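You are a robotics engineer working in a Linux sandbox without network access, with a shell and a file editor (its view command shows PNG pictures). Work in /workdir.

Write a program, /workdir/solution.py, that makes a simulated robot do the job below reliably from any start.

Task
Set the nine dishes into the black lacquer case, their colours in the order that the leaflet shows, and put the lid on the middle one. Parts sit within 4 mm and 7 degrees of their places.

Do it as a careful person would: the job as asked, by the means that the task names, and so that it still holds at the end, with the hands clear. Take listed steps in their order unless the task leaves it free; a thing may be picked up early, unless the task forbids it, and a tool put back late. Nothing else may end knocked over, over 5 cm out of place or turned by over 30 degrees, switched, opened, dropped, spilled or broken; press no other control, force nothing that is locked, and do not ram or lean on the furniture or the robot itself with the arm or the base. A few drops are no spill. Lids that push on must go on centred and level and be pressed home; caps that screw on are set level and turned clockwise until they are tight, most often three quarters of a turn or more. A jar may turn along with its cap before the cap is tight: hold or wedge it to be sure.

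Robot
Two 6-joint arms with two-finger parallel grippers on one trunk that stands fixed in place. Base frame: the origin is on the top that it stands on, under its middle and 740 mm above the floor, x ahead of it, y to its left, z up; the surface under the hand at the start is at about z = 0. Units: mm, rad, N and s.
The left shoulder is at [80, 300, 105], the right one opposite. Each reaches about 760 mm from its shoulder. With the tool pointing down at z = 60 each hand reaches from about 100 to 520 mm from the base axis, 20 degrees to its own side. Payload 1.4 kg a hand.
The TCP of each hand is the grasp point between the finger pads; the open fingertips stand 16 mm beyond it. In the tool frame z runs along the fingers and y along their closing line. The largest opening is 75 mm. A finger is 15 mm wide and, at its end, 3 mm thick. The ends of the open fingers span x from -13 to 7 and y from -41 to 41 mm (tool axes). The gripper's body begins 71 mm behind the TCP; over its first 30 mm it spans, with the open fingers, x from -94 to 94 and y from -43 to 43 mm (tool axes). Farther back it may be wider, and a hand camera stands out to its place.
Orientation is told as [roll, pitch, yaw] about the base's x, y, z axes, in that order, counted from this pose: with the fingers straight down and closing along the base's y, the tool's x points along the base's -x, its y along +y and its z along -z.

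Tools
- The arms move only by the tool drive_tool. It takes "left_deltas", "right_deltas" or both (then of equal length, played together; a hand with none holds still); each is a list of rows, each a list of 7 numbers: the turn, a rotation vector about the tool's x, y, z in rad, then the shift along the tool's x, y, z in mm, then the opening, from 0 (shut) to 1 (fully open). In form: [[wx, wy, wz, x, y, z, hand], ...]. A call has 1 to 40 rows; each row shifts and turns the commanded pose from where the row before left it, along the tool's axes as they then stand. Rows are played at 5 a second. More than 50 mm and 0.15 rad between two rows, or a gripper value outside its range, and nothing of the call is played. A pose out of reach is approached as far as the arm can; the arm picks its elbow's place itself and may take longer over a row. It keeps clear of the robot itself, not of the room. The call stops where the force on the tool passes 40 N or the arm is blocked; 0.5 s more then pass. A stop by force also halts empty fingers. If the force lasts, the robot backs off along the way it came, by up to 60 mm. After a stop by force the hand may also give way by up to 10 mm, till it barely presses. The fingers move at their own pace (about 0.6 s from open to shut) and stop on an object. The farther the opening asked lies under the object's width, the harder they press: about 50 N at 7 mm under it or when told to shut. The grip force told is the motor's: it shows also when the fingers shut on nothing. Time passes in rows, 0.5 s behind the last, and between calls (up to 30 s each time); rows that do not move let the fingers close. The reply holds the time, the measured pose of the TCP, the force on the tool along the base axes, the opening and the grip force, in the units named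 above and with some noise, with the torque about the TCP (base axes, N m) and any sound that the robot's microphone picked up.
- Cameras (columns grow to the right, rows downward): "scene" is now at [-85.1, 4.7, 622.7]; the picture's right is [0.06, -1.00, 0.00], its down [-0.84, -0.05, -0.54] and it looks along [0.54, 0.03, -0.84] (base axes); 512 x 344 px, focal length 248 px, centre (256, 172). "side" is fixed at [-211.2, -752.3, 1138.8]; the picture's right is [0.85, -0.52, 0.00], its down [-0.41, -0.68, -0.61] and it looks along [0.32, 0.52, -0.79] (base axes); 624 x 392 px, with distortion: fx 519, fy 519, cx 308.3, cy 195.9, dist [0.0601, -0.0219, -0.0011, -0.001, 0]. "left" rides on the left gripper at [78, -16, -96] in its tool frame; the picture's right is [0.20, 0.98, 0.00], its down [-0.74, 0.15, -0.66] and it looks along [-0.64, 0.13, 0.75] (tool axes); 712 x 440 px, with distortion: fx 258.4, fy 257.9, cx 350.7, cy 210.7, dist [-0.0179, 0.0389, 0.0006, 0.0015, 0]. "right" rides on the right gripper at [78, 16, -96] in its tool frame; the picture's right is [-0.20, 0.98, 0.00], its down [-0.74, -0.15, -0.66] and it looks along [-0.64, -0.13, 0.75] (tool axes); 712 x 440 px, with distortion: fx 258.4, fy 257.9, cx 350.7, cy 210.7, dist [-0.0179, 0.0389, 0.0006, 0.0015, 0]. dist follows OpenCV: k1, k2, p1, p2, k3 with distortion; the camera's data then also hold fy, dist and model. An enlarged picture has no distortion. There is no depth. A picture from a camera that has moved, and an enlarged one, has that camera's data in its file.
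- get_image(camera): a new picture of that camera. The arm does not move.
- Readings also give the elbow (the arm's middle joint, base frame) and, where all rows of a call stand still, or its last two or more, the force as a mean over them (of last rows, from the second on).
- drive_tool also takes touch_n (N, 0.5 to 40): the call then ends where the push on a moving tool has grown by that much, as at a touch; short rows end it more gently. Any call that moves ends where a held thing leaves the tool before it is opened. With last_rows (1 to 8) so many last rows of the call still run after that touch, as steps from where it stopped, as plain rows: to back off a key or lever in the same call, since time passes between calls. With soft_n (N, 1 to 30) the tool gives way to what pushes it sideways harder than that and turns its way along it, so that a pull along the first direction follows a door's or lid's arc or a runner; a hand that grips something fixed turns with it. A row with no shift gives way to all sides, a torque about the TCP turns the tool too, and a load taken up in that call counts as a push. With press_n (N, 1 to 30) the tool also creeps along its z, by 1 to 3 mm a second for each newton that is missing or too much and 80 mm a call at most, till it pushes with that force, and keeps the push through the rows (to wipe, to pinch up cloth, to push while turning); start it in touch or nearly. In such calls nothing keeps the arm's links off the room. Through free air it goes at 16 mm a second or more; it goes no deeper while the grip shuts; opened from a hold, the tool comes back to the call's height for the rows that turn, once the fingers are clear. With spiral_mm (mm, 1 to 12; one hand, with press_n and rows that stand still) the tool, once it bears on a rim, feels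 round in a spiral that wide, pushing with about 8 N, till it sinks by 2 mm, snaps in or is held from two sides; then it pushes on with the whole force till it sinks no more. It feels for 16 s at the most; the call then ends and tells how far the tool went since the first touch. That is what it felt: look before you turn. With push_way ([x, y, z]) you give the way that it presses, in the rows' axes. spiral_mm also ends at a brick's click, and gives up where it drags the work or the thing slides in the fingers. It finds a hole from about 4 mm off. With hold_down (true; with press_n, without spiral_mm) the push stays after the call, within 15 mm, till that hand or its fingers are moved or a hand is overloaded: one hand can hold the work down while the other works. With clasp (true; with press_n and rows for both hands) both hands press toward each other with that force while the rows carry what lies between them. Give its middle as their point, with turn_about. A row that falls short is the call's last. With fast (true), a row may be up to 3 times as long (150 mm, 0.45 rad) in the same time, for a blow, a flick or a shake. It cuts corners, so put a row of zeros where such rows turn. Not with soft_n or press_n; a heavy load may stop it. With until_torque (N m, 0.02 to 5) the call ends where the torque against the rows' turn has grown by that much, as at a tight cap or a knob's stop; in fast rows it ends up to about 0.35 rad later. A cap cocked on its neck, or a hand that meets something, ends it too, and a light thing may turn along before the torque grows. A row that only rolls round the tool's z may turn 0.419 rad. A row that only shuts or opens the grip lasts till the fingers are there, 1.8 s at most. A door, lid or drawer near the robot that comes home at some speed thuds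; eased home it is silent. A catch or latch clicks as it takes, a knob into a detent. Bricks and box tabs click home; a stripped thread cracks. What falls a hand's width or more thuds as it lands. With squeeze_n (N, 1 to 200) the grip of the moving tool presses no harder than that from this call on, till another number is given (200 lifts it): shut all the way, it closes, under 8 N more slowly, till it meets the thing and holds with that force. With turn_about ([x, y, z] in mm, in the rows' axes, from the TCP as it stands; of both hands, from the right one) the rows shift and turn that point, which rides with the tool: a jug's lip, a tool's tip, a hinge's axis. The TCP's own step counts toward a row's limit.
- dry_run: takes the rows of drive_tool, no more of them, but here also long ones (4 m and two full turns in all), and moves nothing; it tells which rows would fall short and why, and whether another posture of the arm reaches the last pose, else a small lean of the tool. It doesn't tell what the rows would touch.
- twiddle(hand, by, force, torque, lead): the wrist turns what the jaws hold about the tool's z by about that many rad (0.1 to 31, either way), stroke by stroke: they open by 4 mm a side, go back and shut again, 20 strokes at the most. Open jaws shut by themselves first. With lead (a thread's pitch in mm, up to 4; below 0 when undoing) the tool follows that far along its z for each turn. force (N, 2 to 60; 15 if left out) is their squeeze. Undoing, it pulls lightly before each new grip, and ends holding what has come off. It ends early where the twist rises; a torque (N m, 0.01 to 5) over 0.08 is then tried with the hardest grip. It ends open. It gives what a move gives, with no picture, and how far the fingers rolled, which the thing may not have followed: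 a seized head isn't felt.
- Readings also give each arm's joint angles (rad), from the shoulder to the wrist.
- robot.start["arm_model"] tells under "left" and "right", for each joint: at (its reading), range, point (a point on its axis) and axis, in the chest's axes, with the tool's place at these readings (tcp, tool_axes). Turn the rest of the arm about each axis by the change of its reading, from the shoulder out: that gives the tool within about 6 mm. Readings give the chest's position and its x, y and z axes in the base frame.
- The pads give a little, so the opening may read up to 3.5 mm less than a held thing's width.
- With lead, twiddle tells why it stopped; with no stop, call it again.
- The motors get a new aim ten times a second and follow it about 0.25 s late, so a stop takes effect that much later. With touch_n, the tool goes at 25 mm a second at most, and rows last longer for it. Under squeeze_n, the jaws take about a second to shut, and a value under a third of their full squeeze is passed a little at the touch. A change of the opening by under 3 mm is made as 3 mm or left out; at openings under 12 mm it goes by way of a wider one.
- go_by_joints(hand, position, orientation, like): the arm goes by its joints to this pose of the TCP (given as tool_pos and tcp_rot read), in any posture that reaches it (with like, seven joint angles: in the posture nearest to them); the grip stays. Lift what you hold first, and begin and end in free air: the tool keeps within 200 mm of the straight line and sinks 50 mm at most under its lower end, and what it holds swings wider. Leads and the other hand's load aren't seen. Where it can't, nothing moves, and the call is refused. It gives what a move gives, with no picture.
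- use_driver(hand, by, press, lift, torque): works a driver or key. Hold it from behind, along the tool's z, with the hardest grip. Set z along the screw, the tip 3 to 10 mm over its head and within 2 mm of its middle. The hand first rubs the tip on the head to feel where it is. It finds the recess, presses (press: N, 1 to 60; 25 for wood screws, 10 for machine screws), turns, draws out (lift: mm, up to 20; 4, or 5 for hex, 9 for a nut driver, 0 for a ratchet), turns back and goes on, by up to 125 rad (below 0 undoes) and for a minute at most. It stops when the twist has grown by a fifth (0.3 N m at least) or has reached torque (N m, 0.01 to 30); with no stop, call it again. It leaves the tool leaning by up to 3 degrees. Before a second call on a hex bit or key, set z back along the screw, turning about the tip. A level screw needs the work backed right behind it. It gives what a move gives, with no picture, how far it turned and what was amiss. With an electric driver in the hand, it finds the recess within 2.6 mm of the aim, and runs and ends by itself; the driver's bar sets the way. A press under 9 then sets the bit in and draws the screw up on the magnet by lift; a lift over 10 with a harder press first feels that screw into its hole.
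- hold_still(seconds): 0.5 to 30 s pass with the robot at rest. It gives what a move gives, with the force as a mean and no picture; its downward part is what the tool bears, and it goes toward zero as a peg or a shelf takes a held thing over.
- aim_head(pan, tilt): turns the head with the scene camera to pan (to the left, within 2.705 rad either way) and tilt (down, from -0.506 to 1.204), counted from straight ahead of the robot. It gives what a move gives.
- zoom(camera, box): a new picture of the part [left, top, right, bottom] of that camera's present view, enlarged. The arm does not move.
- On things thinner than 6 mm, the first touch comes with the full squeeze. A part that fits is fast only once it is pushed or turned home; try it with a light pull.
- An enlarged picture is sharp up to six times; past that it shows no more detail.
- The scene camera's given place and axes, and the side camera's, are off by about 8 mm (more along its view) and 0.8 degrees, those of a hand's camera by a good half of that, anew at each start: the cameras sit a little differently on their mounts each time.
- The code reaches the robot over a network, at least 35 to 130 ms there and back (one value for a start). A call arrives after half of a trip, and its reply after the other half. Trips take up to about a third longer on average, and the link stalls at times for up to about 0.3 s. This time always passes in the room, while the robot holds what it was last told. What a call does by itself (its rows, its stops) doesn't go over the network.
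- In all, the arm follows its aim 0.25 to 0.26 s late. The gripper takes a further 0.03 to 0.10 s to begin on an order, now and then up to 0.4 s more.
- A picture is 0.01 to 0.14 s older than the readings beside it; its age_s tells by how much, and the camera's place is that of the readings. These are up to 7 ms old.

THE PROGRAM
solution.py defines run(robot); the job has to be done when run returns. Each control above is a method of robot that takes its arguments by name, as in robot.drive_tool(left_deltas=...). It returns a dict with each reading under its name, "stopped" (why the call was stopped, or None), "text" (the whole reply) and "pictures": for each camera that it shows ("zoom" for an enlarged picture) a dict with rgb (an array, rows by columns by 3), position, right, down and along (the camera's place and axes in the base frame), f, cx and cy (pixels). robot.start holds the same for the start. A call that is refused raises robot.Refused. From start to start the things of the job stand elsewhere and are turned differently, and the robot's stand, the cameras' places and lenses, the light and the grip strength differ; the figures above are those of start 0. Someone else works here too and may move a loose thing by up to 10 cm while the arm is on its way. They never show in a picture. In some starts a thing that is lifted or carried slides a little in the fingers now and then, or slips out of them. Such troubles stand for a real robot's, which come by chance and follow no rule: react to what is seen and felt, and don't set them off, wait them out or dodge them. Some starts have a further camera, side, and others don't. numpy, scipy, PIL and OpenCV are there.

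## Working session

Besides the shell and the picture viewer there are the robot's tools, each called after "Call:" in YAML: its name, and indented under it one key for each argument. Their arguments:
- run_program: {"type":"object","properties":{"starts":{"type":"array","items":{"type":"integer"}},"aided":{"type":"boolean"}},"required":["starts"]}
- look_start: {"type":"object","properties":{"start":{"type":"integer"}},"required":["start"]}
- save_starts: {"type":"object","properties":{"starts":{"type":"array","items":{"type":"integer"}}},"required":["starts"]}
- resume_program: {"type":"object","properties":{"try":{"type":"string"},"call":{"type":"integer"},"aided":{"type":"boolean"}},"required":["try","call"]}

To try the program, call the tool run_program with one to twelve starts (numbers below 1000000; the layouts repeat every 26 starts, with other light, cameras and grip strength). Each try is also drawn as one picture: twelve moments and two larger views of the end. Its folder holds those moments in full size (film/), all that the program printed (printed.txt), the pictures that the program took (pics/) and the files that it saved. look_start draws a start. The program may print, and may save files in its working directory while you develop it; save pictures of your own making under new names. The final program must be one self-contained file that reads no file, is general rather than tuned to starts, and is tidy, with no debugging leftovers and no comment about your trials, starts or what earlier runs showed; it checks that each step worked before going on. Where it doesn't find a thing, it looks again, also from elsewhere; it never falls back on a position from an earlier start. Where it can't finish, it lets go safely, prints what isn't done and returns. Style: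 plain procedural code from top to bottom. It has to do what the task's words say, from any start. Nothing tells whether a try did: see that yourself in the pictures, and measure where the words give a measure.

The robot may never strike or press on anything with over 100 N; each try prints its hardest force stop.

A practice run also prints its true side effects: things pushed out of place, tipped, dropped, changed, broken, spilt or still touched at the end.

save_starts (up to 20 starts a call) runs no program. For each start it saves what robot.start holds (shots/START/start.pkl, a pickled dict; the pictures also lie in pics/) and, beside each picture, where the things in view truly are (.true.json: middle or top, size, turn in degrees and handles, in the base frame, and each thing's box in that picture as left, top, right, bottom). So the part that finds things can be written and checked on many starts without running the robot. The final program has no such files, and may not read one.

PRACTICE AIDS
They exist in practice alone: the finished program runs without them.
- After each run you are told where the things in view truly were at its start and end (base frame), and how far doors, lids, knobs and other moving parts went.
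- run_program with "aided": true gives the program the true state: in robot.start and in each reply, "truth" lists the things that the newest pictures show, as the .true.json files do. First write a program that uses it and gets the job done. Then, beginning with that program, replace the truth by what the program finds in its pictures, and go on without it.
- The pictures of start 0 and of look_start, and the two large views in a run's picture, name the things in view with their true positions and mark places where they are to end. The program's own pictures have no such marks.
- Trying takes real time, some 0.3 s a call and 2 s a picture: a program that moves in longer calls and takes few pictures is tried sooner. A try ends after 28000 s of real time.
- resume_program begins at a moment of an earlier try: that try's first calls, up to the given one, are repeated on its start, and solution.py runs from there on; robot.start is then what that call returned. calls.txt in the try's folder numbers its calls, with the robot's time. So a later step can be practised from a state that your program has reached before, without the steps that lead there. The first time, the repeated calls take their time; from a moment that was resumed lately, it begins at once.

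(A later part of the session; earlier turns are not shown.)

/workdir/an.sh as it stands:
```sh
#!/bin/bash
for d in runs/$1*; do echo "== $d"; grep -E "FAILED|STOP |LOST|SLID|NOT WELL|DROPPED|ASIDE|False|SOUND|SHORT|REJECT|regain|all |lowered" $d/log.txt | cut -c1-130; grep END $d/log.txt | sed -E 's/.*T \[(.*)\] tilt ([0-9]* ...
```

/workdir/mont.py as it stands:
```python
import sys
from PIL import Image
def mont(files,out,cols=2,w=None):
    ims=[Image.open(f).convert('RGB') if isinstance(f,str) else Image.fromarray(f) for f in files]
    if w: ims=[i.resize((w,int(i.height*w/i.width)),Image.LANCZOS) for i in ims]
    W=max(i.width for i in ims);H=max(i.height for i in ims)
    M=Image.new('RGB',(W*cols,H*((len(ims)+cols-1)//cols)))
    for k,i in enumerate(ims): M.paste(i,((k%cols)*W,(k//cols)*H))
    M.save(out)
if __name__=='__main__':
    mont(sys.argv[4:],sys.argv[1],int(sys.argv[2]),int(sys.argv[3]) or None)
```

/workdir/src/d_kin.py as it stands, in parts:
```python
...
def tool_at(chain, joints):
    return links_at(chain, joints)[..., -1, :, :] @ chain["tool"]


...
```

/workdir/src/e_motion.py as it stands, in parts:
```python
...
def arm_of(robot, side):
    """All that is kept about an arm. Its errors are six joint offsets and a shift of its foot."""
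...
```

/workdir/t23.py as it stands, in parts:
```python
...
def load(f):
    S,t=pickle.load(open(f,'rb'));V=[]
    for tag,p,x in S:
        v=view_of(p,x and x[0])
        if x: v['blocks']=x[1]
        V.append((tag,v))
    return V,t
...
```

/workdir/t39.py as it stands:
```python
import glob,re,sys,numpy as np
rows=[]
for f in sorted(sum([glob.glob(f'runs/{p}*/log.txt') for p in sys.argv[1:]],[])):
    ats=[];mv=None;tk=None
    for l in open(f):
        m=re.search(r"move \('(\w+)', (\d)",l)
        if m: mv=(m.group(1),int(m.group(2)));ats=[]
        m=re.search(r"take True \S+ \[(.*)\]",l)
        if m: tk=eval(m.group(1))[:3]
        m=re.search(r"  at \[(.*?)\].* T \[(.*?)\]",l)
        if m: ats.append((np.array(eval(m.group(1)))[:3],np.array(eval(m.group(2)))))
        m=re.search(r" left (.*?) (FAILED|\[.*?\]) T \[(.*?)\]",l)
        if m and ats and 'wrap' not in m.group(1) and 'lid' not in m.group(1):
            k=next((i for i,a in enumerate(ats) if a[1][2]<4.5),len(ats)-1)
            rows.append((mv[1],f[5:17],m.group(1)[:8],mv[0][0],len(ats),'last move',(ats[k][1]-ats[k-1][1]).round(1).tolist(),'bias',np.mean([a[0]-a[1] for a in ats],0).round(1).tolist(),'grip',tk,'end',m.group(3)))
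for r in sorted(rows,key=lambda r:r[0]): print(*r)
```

Call:
run_program:
  starts: [124,131,137,146,148,151]
  aided: true

```text
start 124: the program ran to its end; ended at 970 s after 507 calls; force stops 0; side effects: none; picture: runs/018_start124/film.png
truly, at the start (base frame, mm): lacquer case middle [315.0, -40.0, 9.0], turned -81.0 degrees; carrot dish middle [170.0, -236.0, 26.0], turned 118.0 degrees; cucumber dish middle [224.0, 162.0, 26.0], turned -77.0 degrees; egg yolk dish middle [175.0, 381.0, 26.0], turned 122.0 degrees; beef dish middle [233.0, -355.0, 26.0], turned 89.0 degrees; egg white dish middle [346.0, -414.0, 26.0], turned -31.0 degrees; pepper dish middle [214.0, 272.0, 26.0], turned 100.0 degrees; mushroom dish middle [167.0, -474.0, 24.0], turned 173.0 degrees; radish dish middle [355.0, 333.0, 26.0], turned 1.0 degrees; wheat wrap dish middle [343.0, 194.0, 32.0], turned -107.0 degrees; inlaid lid middle [334.0, -260.0, 24.0], turned -99.0 degrees; dish board middle [261.0, 276.0, 4.0], turned -85.0 degrees; dish board middle [280.0, -353.0, 4.0], turned -87.0 degrees; nine dishes leaflet middle [565.0, -24.0, 133.0], turned -94.0 degrees
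truly, at the end (base frame, mm): lacquer case middle [315.0, -40.0, 9.0], turned -81.0 degrees; carrot dish middle [241.0, -51.0, 24.0], turned -81.0 degrees; cucumber dish middle [271.0, -99.0, 24.0], turned -36.0 degrees; egg yolk dish middle [327.0, -113.0, 24.0], turned 8.0 degrees; beef dish middle [374.0, -83.0, 24.0], turned 54.0 degrees; egg white dish middle [388.0, -28.0, 24.0], turned 99.0 degrees; pepper dish middle [359.0, 20.0, 24.0], turned 144.0 degrees; mushroom dish middle [305.0, 33.0, 24.0], turned -171.0 degrees; radish dish middle [255.0, 4.0, 24.0], turned -126.0 degrees; wheat wrap dish middle [314.0, -39.0, 30.0], turned -171.0 degrees; inlaid lid middle [313.0, -39.0, 63.0], turned -36.0 degrees; dish board middle [280.0, -353.0, 4.0], turned -87.0 degrees
Done: the nine dishes are in the case and the lid is on the middle one.

start 131: the program ran to its end; ended at 963 s after 574 calls; force stops 0; side effects: none; picture: runs/018_start131/film.png
truly, at the start (base frame, mm): lacquer case middle [302.0, -42.0, 9.0], turned -94.0 degrees; carrot dish middle [180.0, -264.0, 26.0], turned 142.0 degrees; cucumber dish middle [222.0, 159.0, 26.0], turned -84.0 degrees; egg yolk dish middle [208.0, 421.0, 26.0], turned 8.0 degrees; beef dish middle [215.0, -380.0, 26.0], turned 46.0 degrees; egg white dish middle [317.0, -395.0, 26.0], turned 100.0 degrees; pepper dish middle [251.0, 301.0, 26.0], turned 83.0 degrees; mushroom dish middle [258.0, -521.0, 23.0], turned 154.0 degrees; radish dish middle [351.0, 407.0, 26.0], turned 67.0 degrees; wheat wrap dish middle [327.0, 176.0, 32.0], turned -82.0 degrees; inlaid lid middle [323.0, -255.0, 24.0], turned -102.0 degrees; dish board middle [272.0, 268.0, 4.0], turned -92.0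 degrees; dish board middle [265.0, -345.0, 4.0], turned -90.0 degrees; nine dishes leaflet middle [568.0, 73.0, 133.0], turned -94.0 degrees
truly, at the end (base frame, mm): lacquer case middle [302.0, -41.0, 9.0], turned -94.0 degrees; carrot dish middle [229.0, -37.0, 24.0], turned -95.0 degrees; cucumber dish middle [248.0, -89.0, 24.0], turned -49.0 degrees; egg yolk dish middle [297.0, -114.0, 24.0], turned -4.0 degrees; beef dish middle [351.0, -97.0, 24.0], turned 41.0 degrees; egg white dish middle [376.0, -46.0, 24.0], turned 86.0 degrees; pepper dish middle [358.0, 8.0, 24.0], turned 131.0 degrees; mushroom dish middle [309.0, 32.0, 24.0], turned 175.0 degrees; radish dish middle [254.0, 15.0, 24.0], turned -139.0 degrees; wheat wrap dish middle [304.0, -41.0, 30.0], turned -138.0 degrees; inlaid lid middle [305.0, -41.0, 63.0], turned -49.0 degrees; dish board middle [265.0, -345.0, 4.0], turned -90.0 degrees
Done: the nine dishes are in the case and the lid is on the middle one.

start 137: the program ran to its end; ended at 998 s after 570 calls; force stops 0; side effects: none; picture: runs/018_start137/film.png
truly, at the start (base frame, mm): lacquer case middle [335.0, 10.0, 9.0], turned -90.0 degrees; carrot dish middle [221.0, -174.0, 26.0], turned 137.0 degrees; cucumber dish middle [283.0, 188.0, 26.0], turned -80.0 degrees; egg yolk dish middle [220.0, 418.0, 26.0], turned -77.0 degrees; beef dish middle [298.0, -308.0, 26.0], turned 160.0 degrees; egg white dish middle [397.0, -358.0, 26.0], turned -76.0 degrees; pepper dish middle [279.0, 298.0, 26.0], turned 97.0 degrees; mushroom dish middle [327.0, -469.0, 24.0], turned -81.0 degrees; radish dish middle [341.0, 457.0, 26.0], turned -97.0 degrees; wheat wrap dish middle [387.0, 213.0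, 32.0], turned -78.0 degrees; inlaid lid middle [373.0, -205.0, 24.0], turned -102.0 degrees; dish board middle [325.0, 300.0, 4.0], turned -88.0 degrees; dish board middle [315.0, -295.0, 4.0], turned -90.0 degrees; nine dishes leaflet middle [594.0, 60.0, 133.0], turned -87.0 degrees
truly, at the end (base frame, mm): lacquer case middle [335.0, 10.0, 9.0], turned -90.0 degrees; carrot dish middle [261.0, 11.0, 24.0], turned -90.0 degrees; cucumber dish middle [285.0, -41.0, 24.0], turned -45.0 degrees; egg yolk dish middle [336.0, -62.0, 24.0], turned 0.0 degrees; beef dish middle [389.0, -41.0, 24.0], turned 45.0 degrees; egg white dish middle [409.0, 11.0, 24.0], turned 90.0 degrees; pepper dish middle [387.0, 62.0, 24.0], turned 135.0 degrees; mushroom dish middle [336.0, 84.0, 24.0], turned -180.0 degrees; radish dish middle [283.0, 63.0, 24.0], turned -134.0 degrees; wheat wrap dish middle [335.0, 10.0, 30.0], turned -135.0 degrees; inlaid lid middle [334.0, 10.0, 63.0], turned -90.0 degrees
Done: the nine dishes are in the case and the lid is on the middle one.

start 146: the program ran to its end; ended at 734 s after 360 calls; force stops 0; side effects: none; picture: runs/018_start146/film.png
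truly, at the start (base frame, mm): lacquer case middle [324.0, 86.0, 9.0], turned -87.0 degrees; carrot dish middle [240.0, -108.0, 26.0], turned -29.0 degrees; cucumber dish middle [267.0, 292.0, 26.0], turned -81.0 degrees; egg yolk dish middle [185.0, 375.0, 22.0], turned 88.0 degrees; beef dish middle [276.0, -211.0, 26.0], turned 88.0 degrees; egg white dish middle [383.0, -266.0, 26.0], turned 138.0 degrees; pepper dish middle [265.0, 402.0, 26.0], turned 96.0 degrees; mushroom dish middle [249.0, -316.0, 26.0], turned 9.0 degrees; radish dish middle [350.0, 551.0, 26.0], turned -172.0 degrees; wheat wrap dish middle [371.0, 313.0, 32.0], turned -79.0 degrees; inlaid lid middle [378.0, -127.0, 24.0], turned 149.0 degrees; dish board middle [323.0, -209.0, 4.0], turned -88.0 degrees; dish board middle [312.0, 402.0, 4.0], turned -89.0 degrees
truly, at the end (base frame, mm): lacquer case middle [330.0, 130.0, 9.0], turned -96.0 degrees; carrot dish middle [256.0, 141.0, 24.0], turned -96.0 degrees; cucumber dish middle [273.0, 87.0, 24.0], turned -50.0 degrees; egg yolk dish middle [332.0, 123.0, 34.0], turned -2.0 degrees; beef dish middle [378.0, 74.0, 24.0], turned 39.0 degrees; egg white dish middle [404.0, 125.0, 24.0], turned 84.0 degrees; pepper dish middle [388.0, 178.0, 24.0], turned 129.0 degrees; mushroom dish middle [310.0, 177.0, 36.0], turned 171.0 degrees; radish dish middle [350.0, 551.0, 26.0], turned -172.0 degrees; wheat wrap dish middle [371.0, 313.0, 32.0], turned -79.0 degrees; inlaid lid middle [380.0, -126.0, 24.0], turned 146.0 degrees; dish board middle [312.0, 403.0, 4.0], turned -89.0 degrees
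Not done: ring dish 3 is not to be seen standing upright. Still to be set in: ring dish 3, ring dish 7, ring dish 8, the middle dish, the lid.

start 148: the program ran to its end; ended at 920 s after 504 calls; force stops 0; side effects: none; picture: runs/018_start148/film.png
truly, at the start (base frame, mm): lacquer case middle [330.0, 68.0, 9.0], turned -93.0 degrees; carrot dish middle [242.0, -108.0, 26.0], turned 97.0 degrees; cucumber dish middle [271.0, 257.0, 26.0], turned -83.0 degrees; egg yolk dish middle [257.0, 539.0, 24.0], turned 23.0 degrees; beef dish middle [268.0, -245.0, 26.0], turned 86.0 degrees; egg white dish middle [367.0, -295.0, 26.0], turned 100.0 degrees; pepper dish middle [265.0, 400.0, 26.0], turned 130.0 degrees; mushroom dish middle [353.0, -418.0, 23.0], turned -179.0 degrees; radish dish middle [430.0, 422.0, 25.0], turned 48.0 degrees; wheat wrap dish middle [374.0, 292.0, 32.0], turned 76.0 degrees; inlaid lid middle [373.0, -155.0, 24.0], turned -102.0 degrees; dish board middle [315.0, -245.0, 4.0], turned -90.0 degrees; dish board middle [319.0, 366.0, 4.0], turned -91.0 degrees; nine dishes leaflet middle [577.0, 110.0, 133.0], turned -92.0 degrees
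truly, at the end (base frame, mm): lacquer case middle [330.0, 69.0, 9.0], turned -93.0 degrees; carrot dish middle [255.0, 71.0, 24.0], turned -93.0 degrees; cucumber dish middle [275.0, 20.0, 24.0], turned -48.0 degrees; egg yolk dish middle [327.0, -5.0, 24.0], turned -3.0 degrees; beef dish middle [381.0, 14.0, 24.0], turned 42.0 degrees; egg white dish middle [404.0, 65.0, 24.0], turned 87.0 degrees; pepper dish middle [383.0, 119.0, 24.0], turned 133.0 degrees; mushroom dish middle [334.0, 142.0, 24.0], turned 178.0 degrees; radish dish middle [280.0, 123.0, 24.0], turned -137.0 degrees; wheat wrap dish middle [331.0, 69.0, 30.0], turned 42.0 degrees; inlaid lid middle [331.0, 68.0, 63.0], turned -48.0 degrees
Done: the nine dishes are in the case and the lid is on the middle one.

start 151: the program ran to its end; ended at 1024 s after 579 calls; force stops 0; side effects: none; picture: runs/018_start151/film.png
truly, at the start (base frame, mm): lacquer case middle [364.0, 67.0, 9.0], turned -84.0 degrees; carrot dish middle [209.0, -191.0, 23.0], turned 39.0 degrees; cucumber dish middle [268.0, 255.0, 26.0], turned -82.0 degrees; egg yolk dish middle [224.0, 474.0, 26.0], turned -97.0 degrees; beef dish middle [293.0, -317.0, 26.0], turned -74.0 degrees; egg white dish middle [385.0, -296.0, 26.0], turned 101.0 degrees; pepper dish middle [271.0, 355.0, 26.0], turned 18.0 degrees; mushroom dish middle [305.0, -414.0, 25.0], turned -6.0 degrees; radish dish middle [332.0, 453.0, 26.0], turned 83.0 degrees; wheat wrap dish middle [396.0, 286.0, 32.0], turned 145.0 degrees; inlaid lid middle [389.0, -156.0, 24.0], turned -101.0 degrees; dish board middle [333.0, -247.0, 4.0], turned -89.0 degrees; dish board middle [315.0, 365.0, 4.0], turned -90.0 degrees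; nine dishes leaflet middle [616.0, 34.0, 133.0], turned -94.0 degrees
truly, at the end (base frame, mm): lacquer case middle [364.0, 67.0, 9.0], turned -84.0 degrees; carrot dish middle [290.0, 60.0, 24.0], turned -84.0 degrees; cucumber dish middle [318.0, 10.0, 24.0], turned -39.0 degrees; egg yolk dish middle [371.0, -6.0, 24.0], turned 6.0 degrees; beef dish middle [421.0, 21.0, 24.0], turned 51.0 degrees; egg white dish middle [437.0, 76.0, 24.0], turned 97.0 degrees; pepper dish middle [410.0, 124.0, 24.0], turned 142.0 degrees; mushroom dish middle [355.0, 142.0, 24.0], turned -174.0 degrees; radish dish middle [306.0, 114.0, 24.0], turned -129.0 degrees; wheat wrap dish middle [364.0, 69.0, 30.0], turned 141.0 degrees; inlaid lid middle [364.0, 69.0, 63.0], turned -85.0 degrees
Done: the nine dishes are in the case and the lid is on the middle one.
```

```bash
cd /workdir && ./an.sh 018
```

```text
== runs/018_start124
64 L229 all [0.94, 0.93, 0.93, 0.93, 0.93, 0.92, 0.92, 0.91, 0.95, 0.95]
75 L249   dry REJECT right [167.83, -231.62, 39.84] 39.7 right hand would fall short: row 11 (row 11: the arm would meet the robot
75 L249   dry REJECT right [167.78, -231.53, 40.56] 43.0 right hand would fall short: row 11 (row 11: the arm would meet the robot
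75 L249   dry REJECT right [167.83, -231.62, 39.84] 39.7 right hand would fall short: row 11 (row 11: the arm would meet the robot
75 L249   dry REJECT right [167.81, -231.59, 40.9] 43.59 right hand would fall short: row 11 (row 11: the arm would meet the robot
107 L256   glide FAILED
107 L258   glide FAILED
125 L260  lowered True [165.0, -125.0, 4.0] [159.65, -123.43, 37.18]
284 L376   dry REJECT left [177.92, 377.09, 40.64] 27.33 left hand would fall short: row 11 (row 11: the arm would meet the robot'
324 L384  lowered True [240.0, 175.0, 4.0] [246.98, 148.71, 45.82]
428 L467  take FAILED 74.4
673 L711 STOP drive_tool stopped in row 9 (right hand): the held thing left the tool; the commanded pose is now the measured one
673 L711   glide FAILED
673 L713   held LOST 0.0 0.15 0.17
673 L713  take FAILED 0.0
673 L713  PUT ASIDE
680 L713   regain right False
(-0.7,-0.8,0.0|0|0) (-0.9,0.4,0.0|0|0) (0.4,0.0,0.0|0|-1) (-0.1,1.0,0.0|0|0) (0.4,0.0,0.0|0|0) (-0.3,-0.4,0.0|0|0) (-1.5,0.3,0.0|0|0) (-0.3,-0.4,0.0|0|0) (-1.1,-0.8,0.0|0|0) (-1.3,-1.8,0.0|0|0) 
== runs/018_start131
21 L68 all [0.93, 0.93, 0.93, 0.93, 0.93, 0.92, 0.92, 0.9, 0.94, 0.95]
21 L88   dry REJECT right [175.23, -261.66, 40.65] 33.52 right hand would fall short: row 11 (row 11: the arm would meet the robot
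355 L327  lowered True [317.79, -396.54, 4.0] [315.31, -391.51, 43.09]
450 L431  left egg white dish FAILED T [1.2, -1.1, 8.0] tilt 3 yaw 0
472 L433  lowered True [317.01, -393.44, 4.0] [307.64, -389.99, 28.84]
477 L433  PUT ASIDE
570 L507 STOP drive_tool stopped in row 10 (left hand): the held thing left the tool; the commanded pose is now the measured one
570 L507   glide FAILED
570 L509   held LOST 30.7 0.28 0.24
570 L509  take FAILED 30.7
580 L511   held LOST 0.0 0.2 0.21
580 L511  PUT ASIDE
593 L511   regain left False
(1.1,0.9,0.0|0|-1) (0.8,1.8,0.0|0|0) (0.1,0.8,0.0|0|0) (0.2,-0.4,0.0|0|0) (0.2,-0.2,0.0|0|0) (0.2,-0.4,0.0|0|0) (-1.9,0.7,0.0|0|-1) (-0.5,0.2,0.0|0|0) (-0.1,2.0,0.0|0|1) (-0.2,3.0,0.0|0|0) 
== runs/018_start137
21 L68 all [0.94, 0.94, 0.94, 0.93, 0.93, 0.92, 0.92, 0.92, 0.94, 0.95]
202 L190  lowered True [115.0, 125.0, 4.0] [109.22, 130.81, 35.12]
244 L215 STOP drive_tool stopped in row 8 (right hand): the held thing left the tool; the commanded pose is now the measured one
244 L215   glide FAILED
244 L217   held LOST 0.0 0.24 0.27
244 L217  take FAILED 0.0
245 L217  PUT ASIDE
260 L217   regain right False
364 L292  lowered True [299.24, -308.16, 4.0] [297.53, -312.17, 38.48]
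631 L494  lowered True [340.0, -375.0, 4.0] [342.06, -367.46, 38.38]
696 L554   NOT WELL [-3.53, -0.61, 1.21, -0.58, 1.89, -0.94] 2.6
860 L682 STOP drive_tool stopped in row 9 (left hand): the held thing left the tool; the commanded pose is now the measured one
860 L682   swing FAILED
860 L682  left wheat wrap dish FAILED T [-203.0, 50.0, 63.0] tilt 1 yaw 12
860 L682  PUT ASIDE
874 L682   regain left False
(-1.0,0.0,0.0|0|0) (0.7,2.6,0.0|0|0) (1.0,2.0,0.0|0|0) (2.1,-0.2,0.0|0|0) (1.0,0.0,0.0|0|0) (0.0,0.5,0.0|0|0) (-1.0,0.0,0.0|0|0) (-0.7,-0.2,0.0|0|1) (0.0,0.0,0.0|0|0) (0.0,-1.0,0.0|0|0) 
== runs/018_start146
18 L91 all [0.93, 0.93, 0.93, 0.93, 0.92, 0.92, 0.92, 0.91, 0.93, 0.95]
148 L200   dry REJECT left [181.02, 367.3, 40.06] 33.52 left hand would fall short: row 11 (row 11: the arm would meet the robot's
333 L309  lowered True [290.0, -200.0, 4.0] [285.82, -196.34, 37.1]
375 L337  take FAILED 74.9
562 L464  lowered True [290.0, -200.0, 4.0] [290.41, -208.46, 39.22]
607 L493   glide FAILED
617 L497   look FAILED
617 L497  left mushroom dish FAILED T [18.8, 47.8, 64.0] tilt 0 yaw 9
617 L497   swing FAILED
617 L497   swing FAILED
617 L497   swing FAILED
622 L497  lowered True [317.38, 160.91, 0.0] [315.53, 160.39, 91.54]
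627 L497  PUT ASIDE
640 L513 SEAT DROPPED egg yolk dish T [2.7, 67.2, 10.0] tilt 86 yaw 4
718 L809 find egg yolk dish False [321.11, 59.28, 6.07] [-11.0, -64.0, -10.0]
(-3.2,-0.7,0.0|0|0) (-2.5,2.6,0.0|0|1) (2.7,67.2,10.0|86|4) (2.1,0.3,0.0|0|0) (2.8,-0.1,0.0|0|0) (0.8,-1.3,0.0|0|0) (24.8,29.3,12.0|74|-3) (-280.5,-240.6,2.0|0|14) (-186.3,21.6,2.0|0|17) (249.4,76.5,-39.0|0|17) 
== runs/018_start148
21 L91 all [0.93, 0.93, 0.93, 0.93, 0.93, 0.92, 0.91, 0.88, 0.95, 0.95]
73 L118  lowered True [244.03, -107.94, 4.0] [237.38, -108.44, 40.54]
524 L430  lowered True [265.0, -200.0, 4.0] [261.72, -195.6, 38.71]
573 L461 STOP drive_tool stopped in row 9 (left hand): the held thing left the tool; the commanded pose is now the measured one
573 L461   glide FAILED
573 L463   held LOST 11.9 0.22 0.27
573 L463  take FAILED 11.9
573 L463  PUT ASIDE
590 L463   regain left False
731 L609   NOT WELL [-1.49, 0.31, 1.43, 1.72, -3.31, 0.28] 2.6
(1.9,-1.0,0.0|0|0) (-0.4,0.3,0.0|0|0) (0.9,-0.1,0.0|0|0) (1.1,-1.0,0.0|0|0) (-0.1,-0.1,0.0|0|0) (1.7,1.2,0.0|0|1) (-0.2,0.9,0.0|0|1) (1.0,0.4,0.0|0|1) (-0.1,1.0,0.0|0|0) (0.9,1.1,0.0|0|0) 
== runs/018_start151
21 L91 all [0.93, 0.93, 0.93, 0.93, 0.93, 0.92, 0.92, 0.91, 0.92, 0.95]
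21 L111   dry REJECT right [201.05, -194.41, 39.28] 42.93 right hand would fall short: row 11 (row 11: the arm would meet the robo
21 L111   dry REJECT right [201.25, -194.36, 38.59] 30.8 right hand would fall short: row 11 (row 11: the arm would meet the robot
21 L111   dry REJECT right [201.04, -194.37, 39.63] 52.69 right hand would fall short: row 10, 11 (row 10: the arm would meet the 
74 L119  lowered True [140.0, -125.0, 4.0] [144.57, -96.23, 42.24]
268 L229  lowered True [165.0, 150.0, 4.0] [164.98, 156.53, 32.67]
471 L353  lowered True [290.0, -175.0, 4.0] [285.68, -169.56, 40.79]
603 L446  lowered True [271.84, 356.64, 4.0] [271.21, 348.03, 38.68]
726 L534  lowered True [165.0, -175.0, 4.0] [167.93, -176.98, 37.51]
(-0.8,-0.3,0.0|0|0) (0.1,0.8,0.0|0|0) (-0.7,0.7,0.0|0|0) (0.1,0.8,0.0|0|0) (1.3,0.5,0.0|0|1) (0.1,0.8,0.0|0|1) (1.1,-1.5,0.0|0|0) (-0.0,-0.7,0.0|0|0) (-2.0,0.2,0.0|0|0) (-2.0,0.2,0.0|0|-1) 
```

View /workdir/runs/018_start146/film.png

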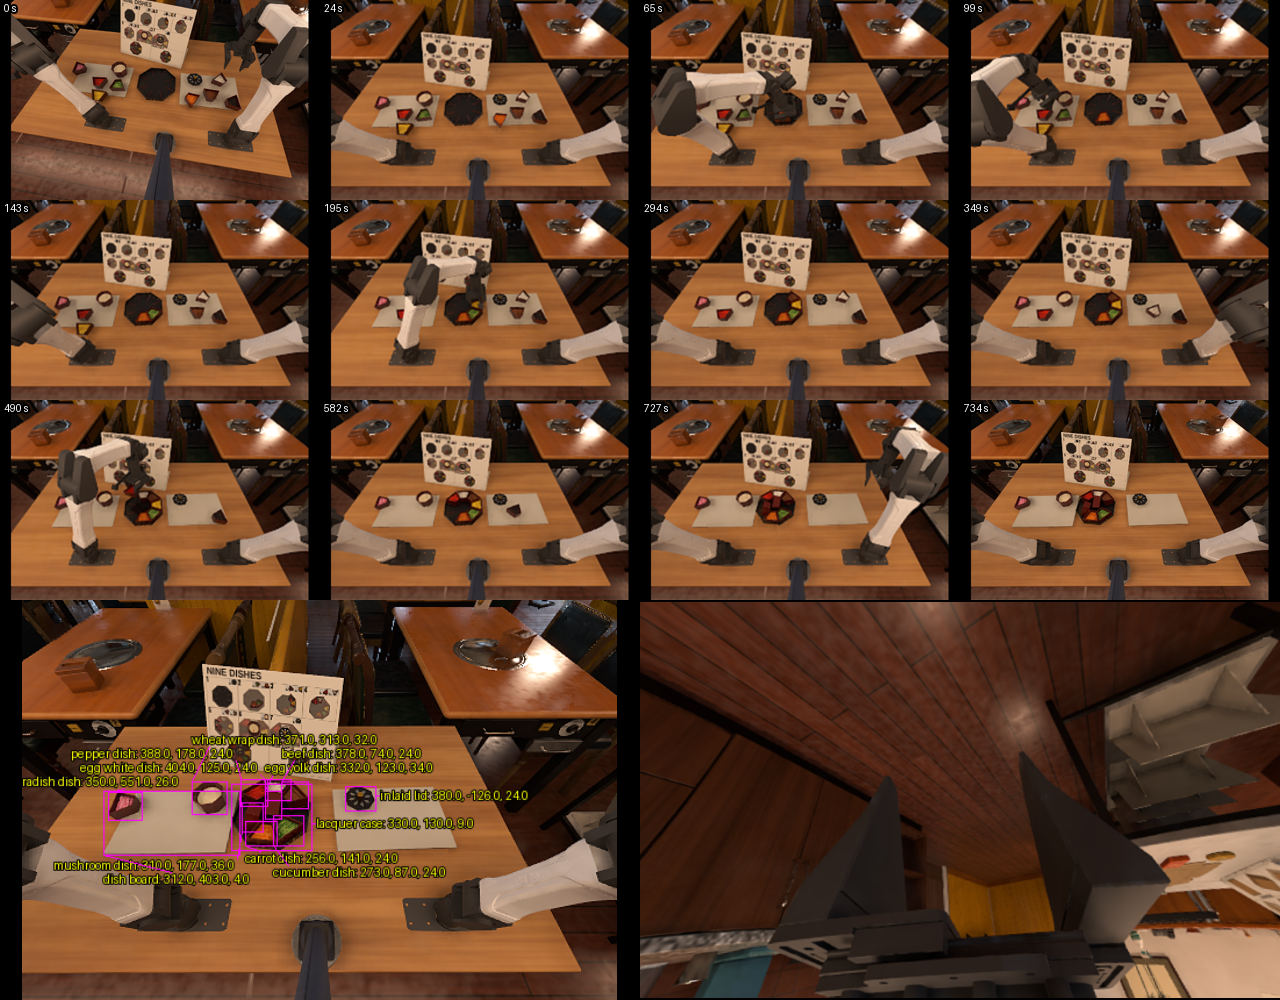

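```bash
cd /workdir && awk '$1>=560 && $1<=645' runs/018_start146/log.txt | cut -c1-200; python3 - <<'E'
import pickle,numpy as np
from dev import *
D=pickle.load(open('runs/018_start146/log.pkl','rb'))
class R: pass
r=R();r.start=pickle.load(open('shots/16/start.pkl','rb'));arm=arm_of(r,'left')
M=[m for m in D['moves'] if m['side']=='left']
k=[i for i,m in enumerate(M) if m['held']]
for m in M[k[-1]-16:k[-1]+2]:
    P=tool_at(arm['chain'],m['path'])[:,:3,3]
    print(m['held'],m['ok'],len(P),tool_at(arm['chain'],m['q0'])[:3,3].round(),P[-1].round(),tool_at(arm['chain'],m['q'])[:3,3].round(),m['q'].round(2),m['opening'])
E
```

```text
562 L464  lowered True [290.0, -200.0, 4.0] [290.41, -208.46, 39.22]
582 L465 case True [325.45, 86.51, 0.0] -86.3 0.97
582 L490 find mushroom dish True [287.58, -201.48, 7.0] [2.0, -1.0, -1.0]
582 L490  move ('left', 7, 0.24)
600 L491   tint True 0.04
607 L493   glide FAILED
607 L495  take True 56.4 [-0.56, -0.08, 1.48, 0.04, 0.55, -0.5]
617 L497   look FAILED
617 L497  left mushroom dish FAILED T [18.8, 47.8, 64.0] tilt 0 yaw 9
617 L497  spots 188
617 L497   swing FAILED
617 L497   swing FAILED
617 L497   swing FAILED
622 L497  lowered True [317.38, 160.91, 0.0] [315.53, 160.39, 91.54]
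627 L497  PUT ASIDE
640 L506 case True [332.11, 131.06, 0.0] -96.67 0.66
640 L513 SEAT DROPPED egg yolk dish T [2.7, 67.2, 10.0] tilt 86 yaw 4
False True 7 [271. 408.  99.] [267. 409.  71.] [267. 407.  70.] [-0.28 -0.22  2.25  1.08  1.59 -1.8 ] 74.6
False True 7 [267. 407.  70.] [266. 409.  41.] [267. 409.  41.] [-0.28 -0.19  2.34  0.94  1.59 -1.79] 74.6
True True 10 [267. 409.  41.] [266. 408. 106.] [266. 408. 106.] [-0.28 -0.26  2.14  1.21  1.6  -1.79] 56.4
True True 30 [266. 408. 106.] [370. 138. 105.] [372. 137. 105.] [ 0.52  0.42  1.38  1.28  1.58 -0.25] 56.4
True True 8 [372. 137. 105.] [370. 138.  83.] [370. 139.  84.] [ 0.52  0.45  1.43  1.23  1.59 -0.25] 56.4
True True 10 [370. 139.  84.] [371. 138.  56.] [370. 139.  56.] [ 0.52  0.46  1.52  1.13  1.59 -0.25] 56.4
True True 5 [370. 139.  56.] [370. 138.  44.] [370. 139.  45.] [ 0.52  0.47  1.55  1.09  1.59 -0.24] 56.4
True True 4 [370. 139.  45.] [370. 138.  35.] [370. 138.  38.] [ 0.52  0.48  1.57  1.07  1.59 -0.24] 56.4
False True 9 [370. 138.  38.] [370. 138.  76.] [370. 139.  75.] [ 0.52  0.46  1.45  1.21  1.59 -0.24] 69.3
False True 5 [370. 139.  75.] [370. 139.  96.] [369. 139.  96.] [ 0.52  0.45  1.38  1.29  1.59 -0.24] 69.3
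False True 59 [369. 139.  96.] [-65. 638. 138.] [-65. 636. 139.] [-1.92  0.18  1.57  1.04  1.57 -0.06] 74.9
False True 74 [-65. 636. 139.] [ 278. -208.  102.] [ 278. -207.  101.] [ 1.17  0.97  0.51  1.16  1.58 -0.04] 74.9
False True 6 [ 278. -207.  101.] [ 279. -210.   80.] [ 280. -209.   82.] [ 1.17  0.95  0.64  1.06  1.57 -0.05] 74.9
False True 7 [ 280. -209.   82.] [ 281. -209.   50.] [ 281. -209.   52.] [ 1.16  0.91  0.83  0.91  1.57 -0.04] 74.9
True True 43 [ 282. -210.   50.] [314. 153. 108.] [311. 154. 107.] [ 0.6  -0.16  2.06  0.84  1.84  0.58] 56.4
True True 8 [311. 154. 107.] [311. 154.  84.] [313. 156.  96.] [ 0.59 -0.16  2.11  0.78  1.84  0.58] 56.4
True True 9 [313. 156.  96.] [311. 154.  72.] [313. 154.  95.] [ 0.6  -0.18  2.13  0.75  1.84  0.57] 56.4
False True 9 [314. 154.  97.] [313. 154. 135.] [313. 155. 137.] [ 0.6  -0.2   1.99  0.91  1.85  0.57] 69.3
```

```bash
cd /workdir && ls runs/018_start146/film | head -20; awk '{print}' runs/018_start146/calls.txt | sed -n 285,325p | cut -c1-160
```

```text
00_0s.png
01_24s.png
02_65s.png
03_99s.png
04_143s.png
05_195s.png
06_294s.png
07_349s.png
08_490s.png
09_582s.png
10_727s.png
11_734s.png
285 543.4 s get_image
286 551.3 s drive_tool
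287 551.4 s get_image
288 553.9 s drive_tool
289 555.6 s drive_tool
290 557.1 s drive_tool
291 558.5 s drive_tool
292 559.7 s drive_tool
293 560.9 s drive_tool
294 562.3 s drive_tool
295 563.3 s drive_tool
296 565.3 s drive_tool
297 567.7 s drive_tool
298 569.3 s drive_tool
299 577.9 s drive_tool
300 582.1 s drive_tool
301 582.2 s zoom
302 582.8 s zoom
303 584.1 s dry_run
304 584.2 s dry_run
305 592.9 s drive_tool
306 600.3 s drive_tool
307 600.4 s get_image
308 602.3 s drive_tool
309 602.4 s get_image
310 604.4 s drive_tool
311 604.5 s get_image
312 606.8 s drive_tool
313 606.8 s get_image
314 615.6 s drive_tool
315 616.7 s drive_tool
316 616.8 s get_image
317 617.2 s get_image
318 619.6 s drive_tool
319 622.0 s drive_tool
320 623.0 s drive_tool
321 624.6 s drive_tool
322 627.0 s drive_tool
323 635.6 s drive_tool
324 640.0 s drive_tool
325 640.0 s zoom
```

```bash
cd /workdir && awk '$1>=75 && $1<=215' runs/018_start124/log.txt | grep -v REJECT | cut -c1-170; echo; awk '$1>=365 && $1<=480' runs/018_start131/log.txt | cut -c1-170
```

```text
75 L230 case True [316.18, -40.3, 0.0] -81.28 0.98
75 L249 find carrot dish True [170.77, -236.68, 7.0] [1.0, -1.0, -1.0]
75 L249  move ('right', 19, -0.01)
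75 L249  spots 53
75 L249  move None
75 L249  move None
75 L249  move ('left', 7, 0.13)
75 L249  move ('right', 3, 0.25)
96 L250   tint True 0.22
107 L256   glide FAILED
107 L258  take True 56.6 [-1.42, 0.14, -2.58, -0.26, -0.26, 0.38]
107 L258   glide FAILED
125 L260  lowered True [165.0, -125.0, 4.0] [159.65, -123.43, 37.18]
146 L261 case True [316.18, -40.26, -0.0] -81.28 0.98
146 L280 find carrot dish True [156.93, -120.82, 7.0] [-3.0, 1.0, 7.0]
146 L280  move ('right', 3, 0.25)
162 L281   tint True 0.07
171 L285  take True 56.2 [1.34, -0.02, 0.46, 0.16, 0.38, -0.28]
179 L288    at [1.3, 4.0, 58.5, 0.3, -0.4, -0.1] 4.2 q 0.96 0.63 T [1.1, 4.0, 59.0] tilt 1 yaw 0
181 L291    at [1.6, 1.2, 44.8, -0.2, -0.2, -0.2] 2.1 q 0.94 0.65 T [1.7, 1.8, 45.0] tilt 1 yaw 0
183 L294    at [0.7, 0.4, 20.2, -0.2, 0.1, -0.1] 0.8 q 0.88 0.66 T [0.6, 1.0, 20.0] tilt 0 yaw 0
185 L297    at [0.6, -0.6, 7.7, -0.5, -0.2, -0.0] 0.9 q 0.87 0.64 T [0.4, 0.0, 8.0] tilt 0 yaw 0
187 L300    at [-0.9, -0.2, 0.3, -0.1, 0.2, 0.1] 1.0 q 0.87 0.64 T [-1.5, 0.3, 0.0] tilt 0 yaw 0
192 L302  left carrot dish [-0.5, -0.4, 0.9, 0.3, 0.5, -0.1] T [-1.5, 0.3, 0.0] tilt 0 yaw 0
206 L303 case True [316.2, -40.2, 0.0] -81.38 0.98
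206 L323 find cucumber dish True [224.4, 162.77, 7.0] [0.0, 1.0, -1.0]
206 L323  move ('left', 4, 0.28)

368 L328 case True [303.13, -42.0, 0.0] -93.93 0.99
368 L351 find egg white dish True [317.01, -393.44, 7.0] [1.0, -1.0, -1.0]
368 L351  move ('right', 2, 0.19)
380 L352   tint True 0.15
389 L356  take True 56.4 [-1.09, 0.12, 1.87, -0.23, 0.16, -0.32]
397 L359    at [1.4, -1.0, 68.5, 0.5, 3.6, 0.8] 2.4 q 0.83 0.63 T [3.2, -1.0, 69.0] tilt 4 yaw 0
400 L362    at [0.4, 1.1, 43.5, 0.4, 0.9, -0.2] 1.3 q 0.8 0.65 T [1.1, 0.9, 44.0] tilt 1 yaw -1
402 L365    at [-0.2, 0.2, 20.0, 0.0, 0.3, 0.3] 0.5 q 0.82 0.64 T [1.2, -0.1, 20.0] tilt 1 yaw 0
404 L368    at [0.1, -0.1, 7.6, -0.1, 0.1, -0.4] 0.4 q 0.81 0.59 T [1.2, -0.1, 8.0] tilt 0 yaw 0
406 L371    at [0.4, -0.4, 3.4, 0.0, 0.0, -0.5] 0.8 q 0.82 0.54 T [2.2, -0.0, 3.0] tilt 0 yaw 0
407 L374    at [-0.3, 0.9, 6.9, 0.3, 0.3, -0.3] 1.1 q 0.81 0.57 T [1.1, 0.9, 7.0] tilt 0 yaw 0
409 L377    at [0.8, -0.1, 3.5, 0.2, -0.2, -0.3] 1.0 q 0.83 0.56 T [2.2, -0.0, 3.0] tilt 0 yaw 0
410 L380    at [-0.1, -0.3, 8.8, -0.1, -0.0, 0.1] 0.4 q 0.8 0.58 T [1.2, -0.1, 9.0] tilt 0 yaw 0
412 L383    at [-0.2, -0.3, 3.3, -0.2, -0.2, -0.2] 0.5 q 0.84 0.57 T [1.2, -0.1, 3.0] tilt 1 yaw 0
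416 L386    at [-0.4, -0.8, 41.3, -0.1, 0.4, 0.6] 1.2 q 0.81 0.65 T [1.2, -1.1, 41.0] tilt 0 yaw 0
418 L389    at [0.0, -0.6, 22.7, -0.1, 2.0, 0.0] 0.6 q 0.82 0.64 T [2.2, -1.0, 23.0] tilt 2 yaw 0
420 L392    at [0.2, 1.6, 6.3, 0.4, 0.4, 0.4] 1.9 q 0.83 0.64 T [2.1, 1.0, 6.0] tilt 0 yaw 0
422 L395    at [0.0, 1.2, 6.4, -0.0, -0.1, -0.4] 1.5 q 0.82 0.61 T [2.1, 1.0, 6.0] tilt 0 yaw 0
425 L398    at [-0.1, 0.5, 43.1, -0.2, -0.1, 0.2] 0.7 q 0.82 0.66 T [0.2, -0.2, 43.0] tilt 0 yaw 0
428 L401    at [0.4, -0.5, 17.3, 0.4, 0.1, -0.4] 0.9 q 0.79 0.64 T [1.2, -1.1, 17.0] tilt 0 yaw 0
429 L404    at [-0.2, -0.7, 8.7, 0.2, 0.0, -0.1] 0.8 q 0.8 0.62 T [0.2, -1.2, 8.0] tilt 0 yaw 0
431 L407    at [-0.6, -0.3, 6.3, -0.1, -0.1, -0.0] 0.7 q 0.81 0.61 T [0.2, -0.2, 6.0] tilt 0 yaw 0
435 L410    at [0.0, -0.5, 42.4, -0.3, 0.0, 0.7] 1.1 q 0.82 0.66 T [0.2, -1.2, 42.0] tilt 0 yaw 0
437 L413    at [-1.5, 1.0, 15.0, 0.1, 0.4, -0.3] 2.0 q 0.8 0.65 T [-0.9, 0.8, 15.0] tilt 0 yaw 0
439 L416    at [-0.0, -0.1, 6.4, 0.2, 0.2, -0.5] 0.5 q 0.81 0.63 T [1.2, -0.1, 6.0] tilt 0 yaw 0
440 L419    at [-0.3, 0.0, 6.5, 0.1, 0.1, -0.3] 0.6 q 0.82 0.63 T [1.2, -0.1, 6.0] tilt 0 yaw 0
444 L422    at [1.0, 0.3, 44.0, -0.3, -0.3, 0.8] 1.7 q 0.82 0.66 T [1.2, -0.1, 44.0] tilt 0 yaw 0
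446 L425    at [1.6, 0.4, 21.1, 0.0, -0.7, 0.1] 1.8 q 0.82 0.64 T [1.2, -0.1, 21.0] tilt 0 yaw 0
448 L428    at [0.4, -0.1, 8.6, 0.2, -0.4, -0.2] 0.5 q 0.8 0.61 T [0.2, -1.2, 8.0] tilt 1 yaw -1
450 L431    at [0.6, -0.4, 8.2, -0.1, 1.8, 0.1] 0.8 q 0.82 0.62 T [1.2, -1.1, 8.0] tilt 3 yaw 0
450 L431  left egg white dish FAILED T [1.2, -1.1, 8.0] tilt 3 yaw 0
454 L431  spots 93
472 L433  lowered True [317.01, -393.44, 4.0] [307.64, -389.99, 28.84]
477 L433  PUT ASIDE
```

```bash
cd /workdir && for s in 124 131 151; do sed -n '/find wheat/,$p' runs/018_start$s/log.txt | grep -v "END\|tint\|case True" | cut -c1-150; echo; done; python3 t39.py 018 | awk '$1>=8 || $0 ~ / [lr] [12][0-9] last/' | cut -c1-170
```

```text
844 L912 find wheat wrap dish True [345.61, 194.65, 7.0] [3.0, 1.0, -1.0]
844 L912  move ('left', 5, 0.28)
868 L917  take True 2.2 [1.59, -0.19, 1.74, -0.5, 0.14, 0.23]
873 L920    at [3.3, 5.1, 62.6, -0.0, -0.9, 0.5] 6.4 q 0.93 0.86 T [-3.9, -5.5, 63.0] tilt 1 yaw 0
876 L923    at [2.4, 4.8, 43.3, 0.6, -0.8, -0.5] 5.8 q 0.9 0.87 T [-2.8, -4.6, 44.0] tilt 1 yaw -1
877 L926    at [0.6, 1.7, 45.3, 0.4, -0.1, -0.2] 1.9 q 0.9 0.86 T [-1.1, -0.8, 46.0] tilt 1 yaw -1
880 L929    at [2.6, -0.4, 20.7, 0.5, 0.1, 0.4] 2.9 q 0.84 0.83 T [-4.0, 0.6, 21.0] tilt 1 yaw 0
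881 L932    at [3.0, -0.1, 18.4, 0.7, -0.7, 0.3] 3.2 q 0.84 0.84 T [-4.0, 0.6, 19.0] tilt 1 yaw 0
883 L935    at [0.1, 1.5, 17.8, 0.5, -0.2, -0.0] 1.5 q 0.85 0.83 T [-1.3, -1.8, 19.0] tilt 1 yaw 0
885 L938    at [0.2, 1.8, 7.7, 0.2, 0.2, -0.1] 1.9 q 0.86 0.81 T [-1.3, -1.8, 8.0] tilt 1 yaw 0
886 L941    at [0.8, 1.3, 6.7, 0.1, -0.2, -0.1] 1.6 q 0.87 0.81 T [-2.3, -1.7, 7.0] tilt 1 yaw 0
888 L944    at [-0.2, 0.4, -0.0, -0.1, -0.2, 0.2] 0.6 q 0.87 0.81 T [-1.1, -0.8, 1.0] tilt 1 yaw 0
893 L946  left wheat wrap dish [1.0, 1.2, -0.1, -0.1, -0.2, 0.0] T [-1.1, -0.8, 0.0] tilt 0 yaw 0
913 L953 find inlaid lid True [335.61, -261.62, 7.0] [2.0, -2.0, -1.0]
913 L953  move ('right', 2, 0.3)
936 L958  take True 16.6 [0.65, 0.29, 1.61, 0.32, 0.02, -0.11]
942 L961    at [-0.7, -0.1, 27.4, -0.1, -0.6, -0.2] 0.9 q 0.76 0.86 T [-0.3, -2.0, 27.0] tilt 1 yaw -1
944 L964    at [-0.1, 1.6, 11.7, -0.6, 0.2, 0.0] 1.6 q 0.76 0.88 T [-2.4, -2.7, 12.0] tilt 1 yaw 0
945 L967    at [-0.6, 2.6, 10.0, -0.2, 0.5, 0.4] 3.0 q 0.76 0.88 T [-2.6, -3.6, 11.0] tilt 0 yaw 0
947 L970    at [-0.1, 0.5, 12.9, -0.1, 0.2, -0.1] 0.6 q 0.76 0.89 T [-1.5, -2.8, 14.0] tilt 0 yaw 0
949 L973    at [0.3, -0.2, -0.6, -0.2, 0.2, 0.1] 0.4 q 0.76 0.88 T [-1.3, -1.8, 0.0] tilt 0 yaw 0
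954 L975  left inlaid lid [0.2, -0.1, -1.1, -0.2, 0.2, 0.2] T [-1.3, -1.8, 0.0] tilt 0 yaw 0

841 L744 find wheat wrap dish True [330.14, 177.22, 7.0] [3.0, 1.0, -1.0]
841 L744  move ('left', 5, 0.28)
864 L749  take True 2.3 [-0.51, -0.34, -1.53, -0.61, -0.07, -0.09]
869 L752    at [2.7, 3.9, 62.2, 0.1, -0.4, 0.5] 5.2 q 0.93 0.85 T [-2.8, -3.2, 63.0] tilt 1 yaw 1
871 L755    at [1.4, 5.3, 44.0, 0.9, -0.7, -0.2] 5.7 q 0.87 0.87 T [-0.7, -4.1, 45.0] tilt 2 yaw 0
872 L758    at [1.8, 1.8, 43.3, 0.6, -0.4, -0.1] 2.6 q 0.85 0.87 T [-2.0, -0.1, 44.0] tilt 1 yaw 0
875 L761    at [0.7, 0.8, 22.6, 0.4, -0.1, 0.0] 1.1 q 0.84 0.85 T [-1.0, -0.1, 23.0] tilt 1 yaw 0
877 L764    at [1.0, 1.3, 5.2, 0.8, 0.1, -0.3] 1.8 q 0.81 0.8 T [-1.0, -0.1, 6.0] tilt 1 yaw 0
878 L767    at [-0.5, 3.0, 4.4, 0.4, -0.1, 0.0] 3.0 q 0.84 0.82 T [0.1, -2.0, 5.0] tilt 1 yaw 0
880 L770    at [1.5, 3.5, 5.0, 0.6, -0.6, -0.1] 3.9 q 0.82 0.79 T [-1.9, -2.1, 5.0] tilt 1 yaw 0
881 L773    at [-6.0, -2.5, 11.6, -1.3, 2.8, -0.3] 6.8 q 0.86 0.74 T [3.8, 3.3, 10.0] tilt 0 yaw 0
883 L776    at [0.6, -1.3, 6.8, 0.7, -1.0, -0.1] 1.6 q 0.84 0.82 T [-1.2, 2.9, 6.0] tilt 3 yaw 1
885 L779    at [-0.3, -1.7, 0.7, -0.2, -0.9, 0.2] 1.9 q 0.82 0.79 T [0.9, 2.1, 1.0] tilt 1 yaw 1
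890 L781  left wheat wrap dish [0.5, -1.3, -0.2, -0.4, 0.3, 0.3] T [-0.1, 2.0, 0.0] tilt 0 yaw 1
908 L788 find inlaid lid True [324.33, -256.59, 7.0] [1.0, -2.0, -1.0]
908 L788  move ('right', 2, 0.3)
934 L795  take True 16.6 [-1.29, 0.14, -4.28, -0.12, -1.14, -0.01]
938 L798    at [1.8, 1.1, 25.5, -0.2, 0.6, 0.3] 2.3 q 0.79 0.85 T [-2.1, 1.9, 25.0] tilt 1 yaw 1
940 L801    at [2.0, 1.8, 14.0, -0.0, 0.4, 0.3] 2.9 q 0.81 0.8 T [-3.1, 1.8, 14.0] tilt 1 yaw 1
941 L804    at [1.0, -0.3, 13.3, 0.2, 0.1, -0.1] 1.1 q 0.81 0.83 T [-0.2, 3.0, 13.0] tilt 1 yaw 0
944 L807    at [1.1, -0.6, 0.0, 0.7, 0.6, 0.2] 1.4 q 0.84 0.75 T [-0.2, 3.0, 0.0] tilt 0 yaw 0
949 L809  left inlaid lid [1.0, -0.8, 0.1, 0.6, 1.0, -0.1] T [-0.2, 3.0, 0.0] tilt 0 yaw 0

904 L704 find wheat wrap dish True [399.12, 288.57, 7.0] [3.0, 3.0, -1.0]
904 L704  move ('left', 2, 0.3)
922 L709  take True 2.4 [1.6, -0.07, 0.99, 0.76, 0.2, -0.47]
926 L712    at [0.1, 0.3, 64.2, 0.6, -0.7, 0.6] 0.7 q 0.97 0.89 T [-1.0, 0.1, 65.0] tilt 1 yaw 1
929 L715    at [0.0, 1.0, 43.2, 0.8, -0.2, -0.2] 1.1 q 0.95 0.89 T [-1.0, 0.1, 44.0] tilt 1 yaw 0
931 L718    at [-0.0, 1.7, 22.4, 0.2, 0.1, -0.4] 2.0 q 0.95 0.87 T [-2.0, 0.2, 23.0] tilt 1 yaw 0
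933 L721    at [0.5, 1.0, 6.0, 0.4, 0.4, 0.4] 1.4 q 0.94 0.85 T [-1.9, 1.2, 7.0] tilt 1 yaw 0
935 L724    at [-0.4, 1.4, -0.3, 0.5, 0.2, -0.1] 1.6 q 0.94 0.85 T [-2.0, 0.2, 0.0] tilt 0 yaw 0
939 L726  left wheat wrap dish [-0.5, 1.3, -0.0, 0.3, 0.2, -0.5] T [-2.0, 0.2, 0.0] tilt 0 yaw 0
953 L733 find inlaid lid True [392.05, -156.84, 7.0] [3.0, -1.0, -1.0]
953 L733  move ('right', 6, 0.24)
976 L738  take True 16.3 [-0.32, 0.27, 0.98, 0.14, 0.26, -0.05]
981 L741    at [2.6, -3.6, 26.9, -0.7, -0.0, -0.2] 4.5 q 0.7 0.86 T [-0.6, 4.1, 27.0] tilt 1 yaw 0
983 L744    at [-0.1, -0.9, 8.8, -0.3, 0.4, 0.3] 1.1 q 0.77 0.77 T [-1.0, 0.1, 9.0] tilt 1 yaw 0
984 L747    at [2.3, -0.1, 0.1, 0.1, -0.4, 0.4] 2.6 q 0.82 0.8 T [-2.9, 1.3, 0.0] tilt 0 yaw 0
986 L750    at [2.1, -0.4, 14.1, 0.0, -0.5, 0.3] 2.3 q 0.77 0.79 T [-2.9, 1.3, 14.0] tilt 0 yaw 0
987 L753    at [-1.7, -0.2, 13.6, 0.0, 0.1, -0.1] 1.8 q 0.76 0.77 T [-0.1, -1.0, 14.0] tilt 1 yaw -1
989 L756    at [0.4, -0.2, 14.9, 0.0, 0.1, 0.1] 0.5 q 0.77 0.77 T [-1.0, 0.1, 15.0] tilt 1 yaw -1
991 L759    at [0.8, 0.1, 0.0, 0.1, -0.3, -0.3] 1.0 q 0.8 0.83 T [-2.0, 0.2, 0.0] tilt 0 yaw -1
996 L761  left inlaid lid [0.7, -0.2, -0.7, 0.1, -0.0, -0.5] T [-2.0, 0.2, 0.0] tilt 0 yaw -1

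1 018_start131 carrot d r 19 last move [0.1, -1.0, -3.0] bias [1.5, -1.7, 1.9] grip (-0.2, -0.09, 1.06) end -1.9, 0.7, 0.0
2 018_start131 egg whit r 25 last move [1.0, 0.1, -5.0] bias [-1.0, 0.3, 0.2] grip (-1.09, 0.12, 1.87) end 1.2, -1.1, 8.0
2 018_start131 radish d l 16 last move [-0.7, -0.8, -6.0] bias [0.6, -0.8, 1.4] grip (-0.14, -0.1, 0.75) end -0.5, 0.2, 0.0
2 018_start151 radish d l 12 last move [-0.2, -1.4, -8.0] bias [0.6, -0.1, 0.7] grip (1.19, -0.03, 1.39) end -0.0, -0.7, 0.0
4 018_start148 radish d l 17 last move [1.4, 0.0, -8.0] bias [-0.0, -0.2, 1.3] grip (-3.68, 0.04, -3.35) end -0.3, -1.1, 0.0
5 018_start131 mushroom r 18 last move [0.9, 1.0, -10.0] bias [2.5, 0.5, 1.8] grip (2.2, 0.05, -0.02) end -1.9, 0.7, 0.0
5 018_start151 mushroom l 17 last move [2.0, -0.2, -11.0] bias [0.2, 1.0, 1.1] grip (0.11, 0.04, -0.77) end 1.2, -0.5, 0.0
```

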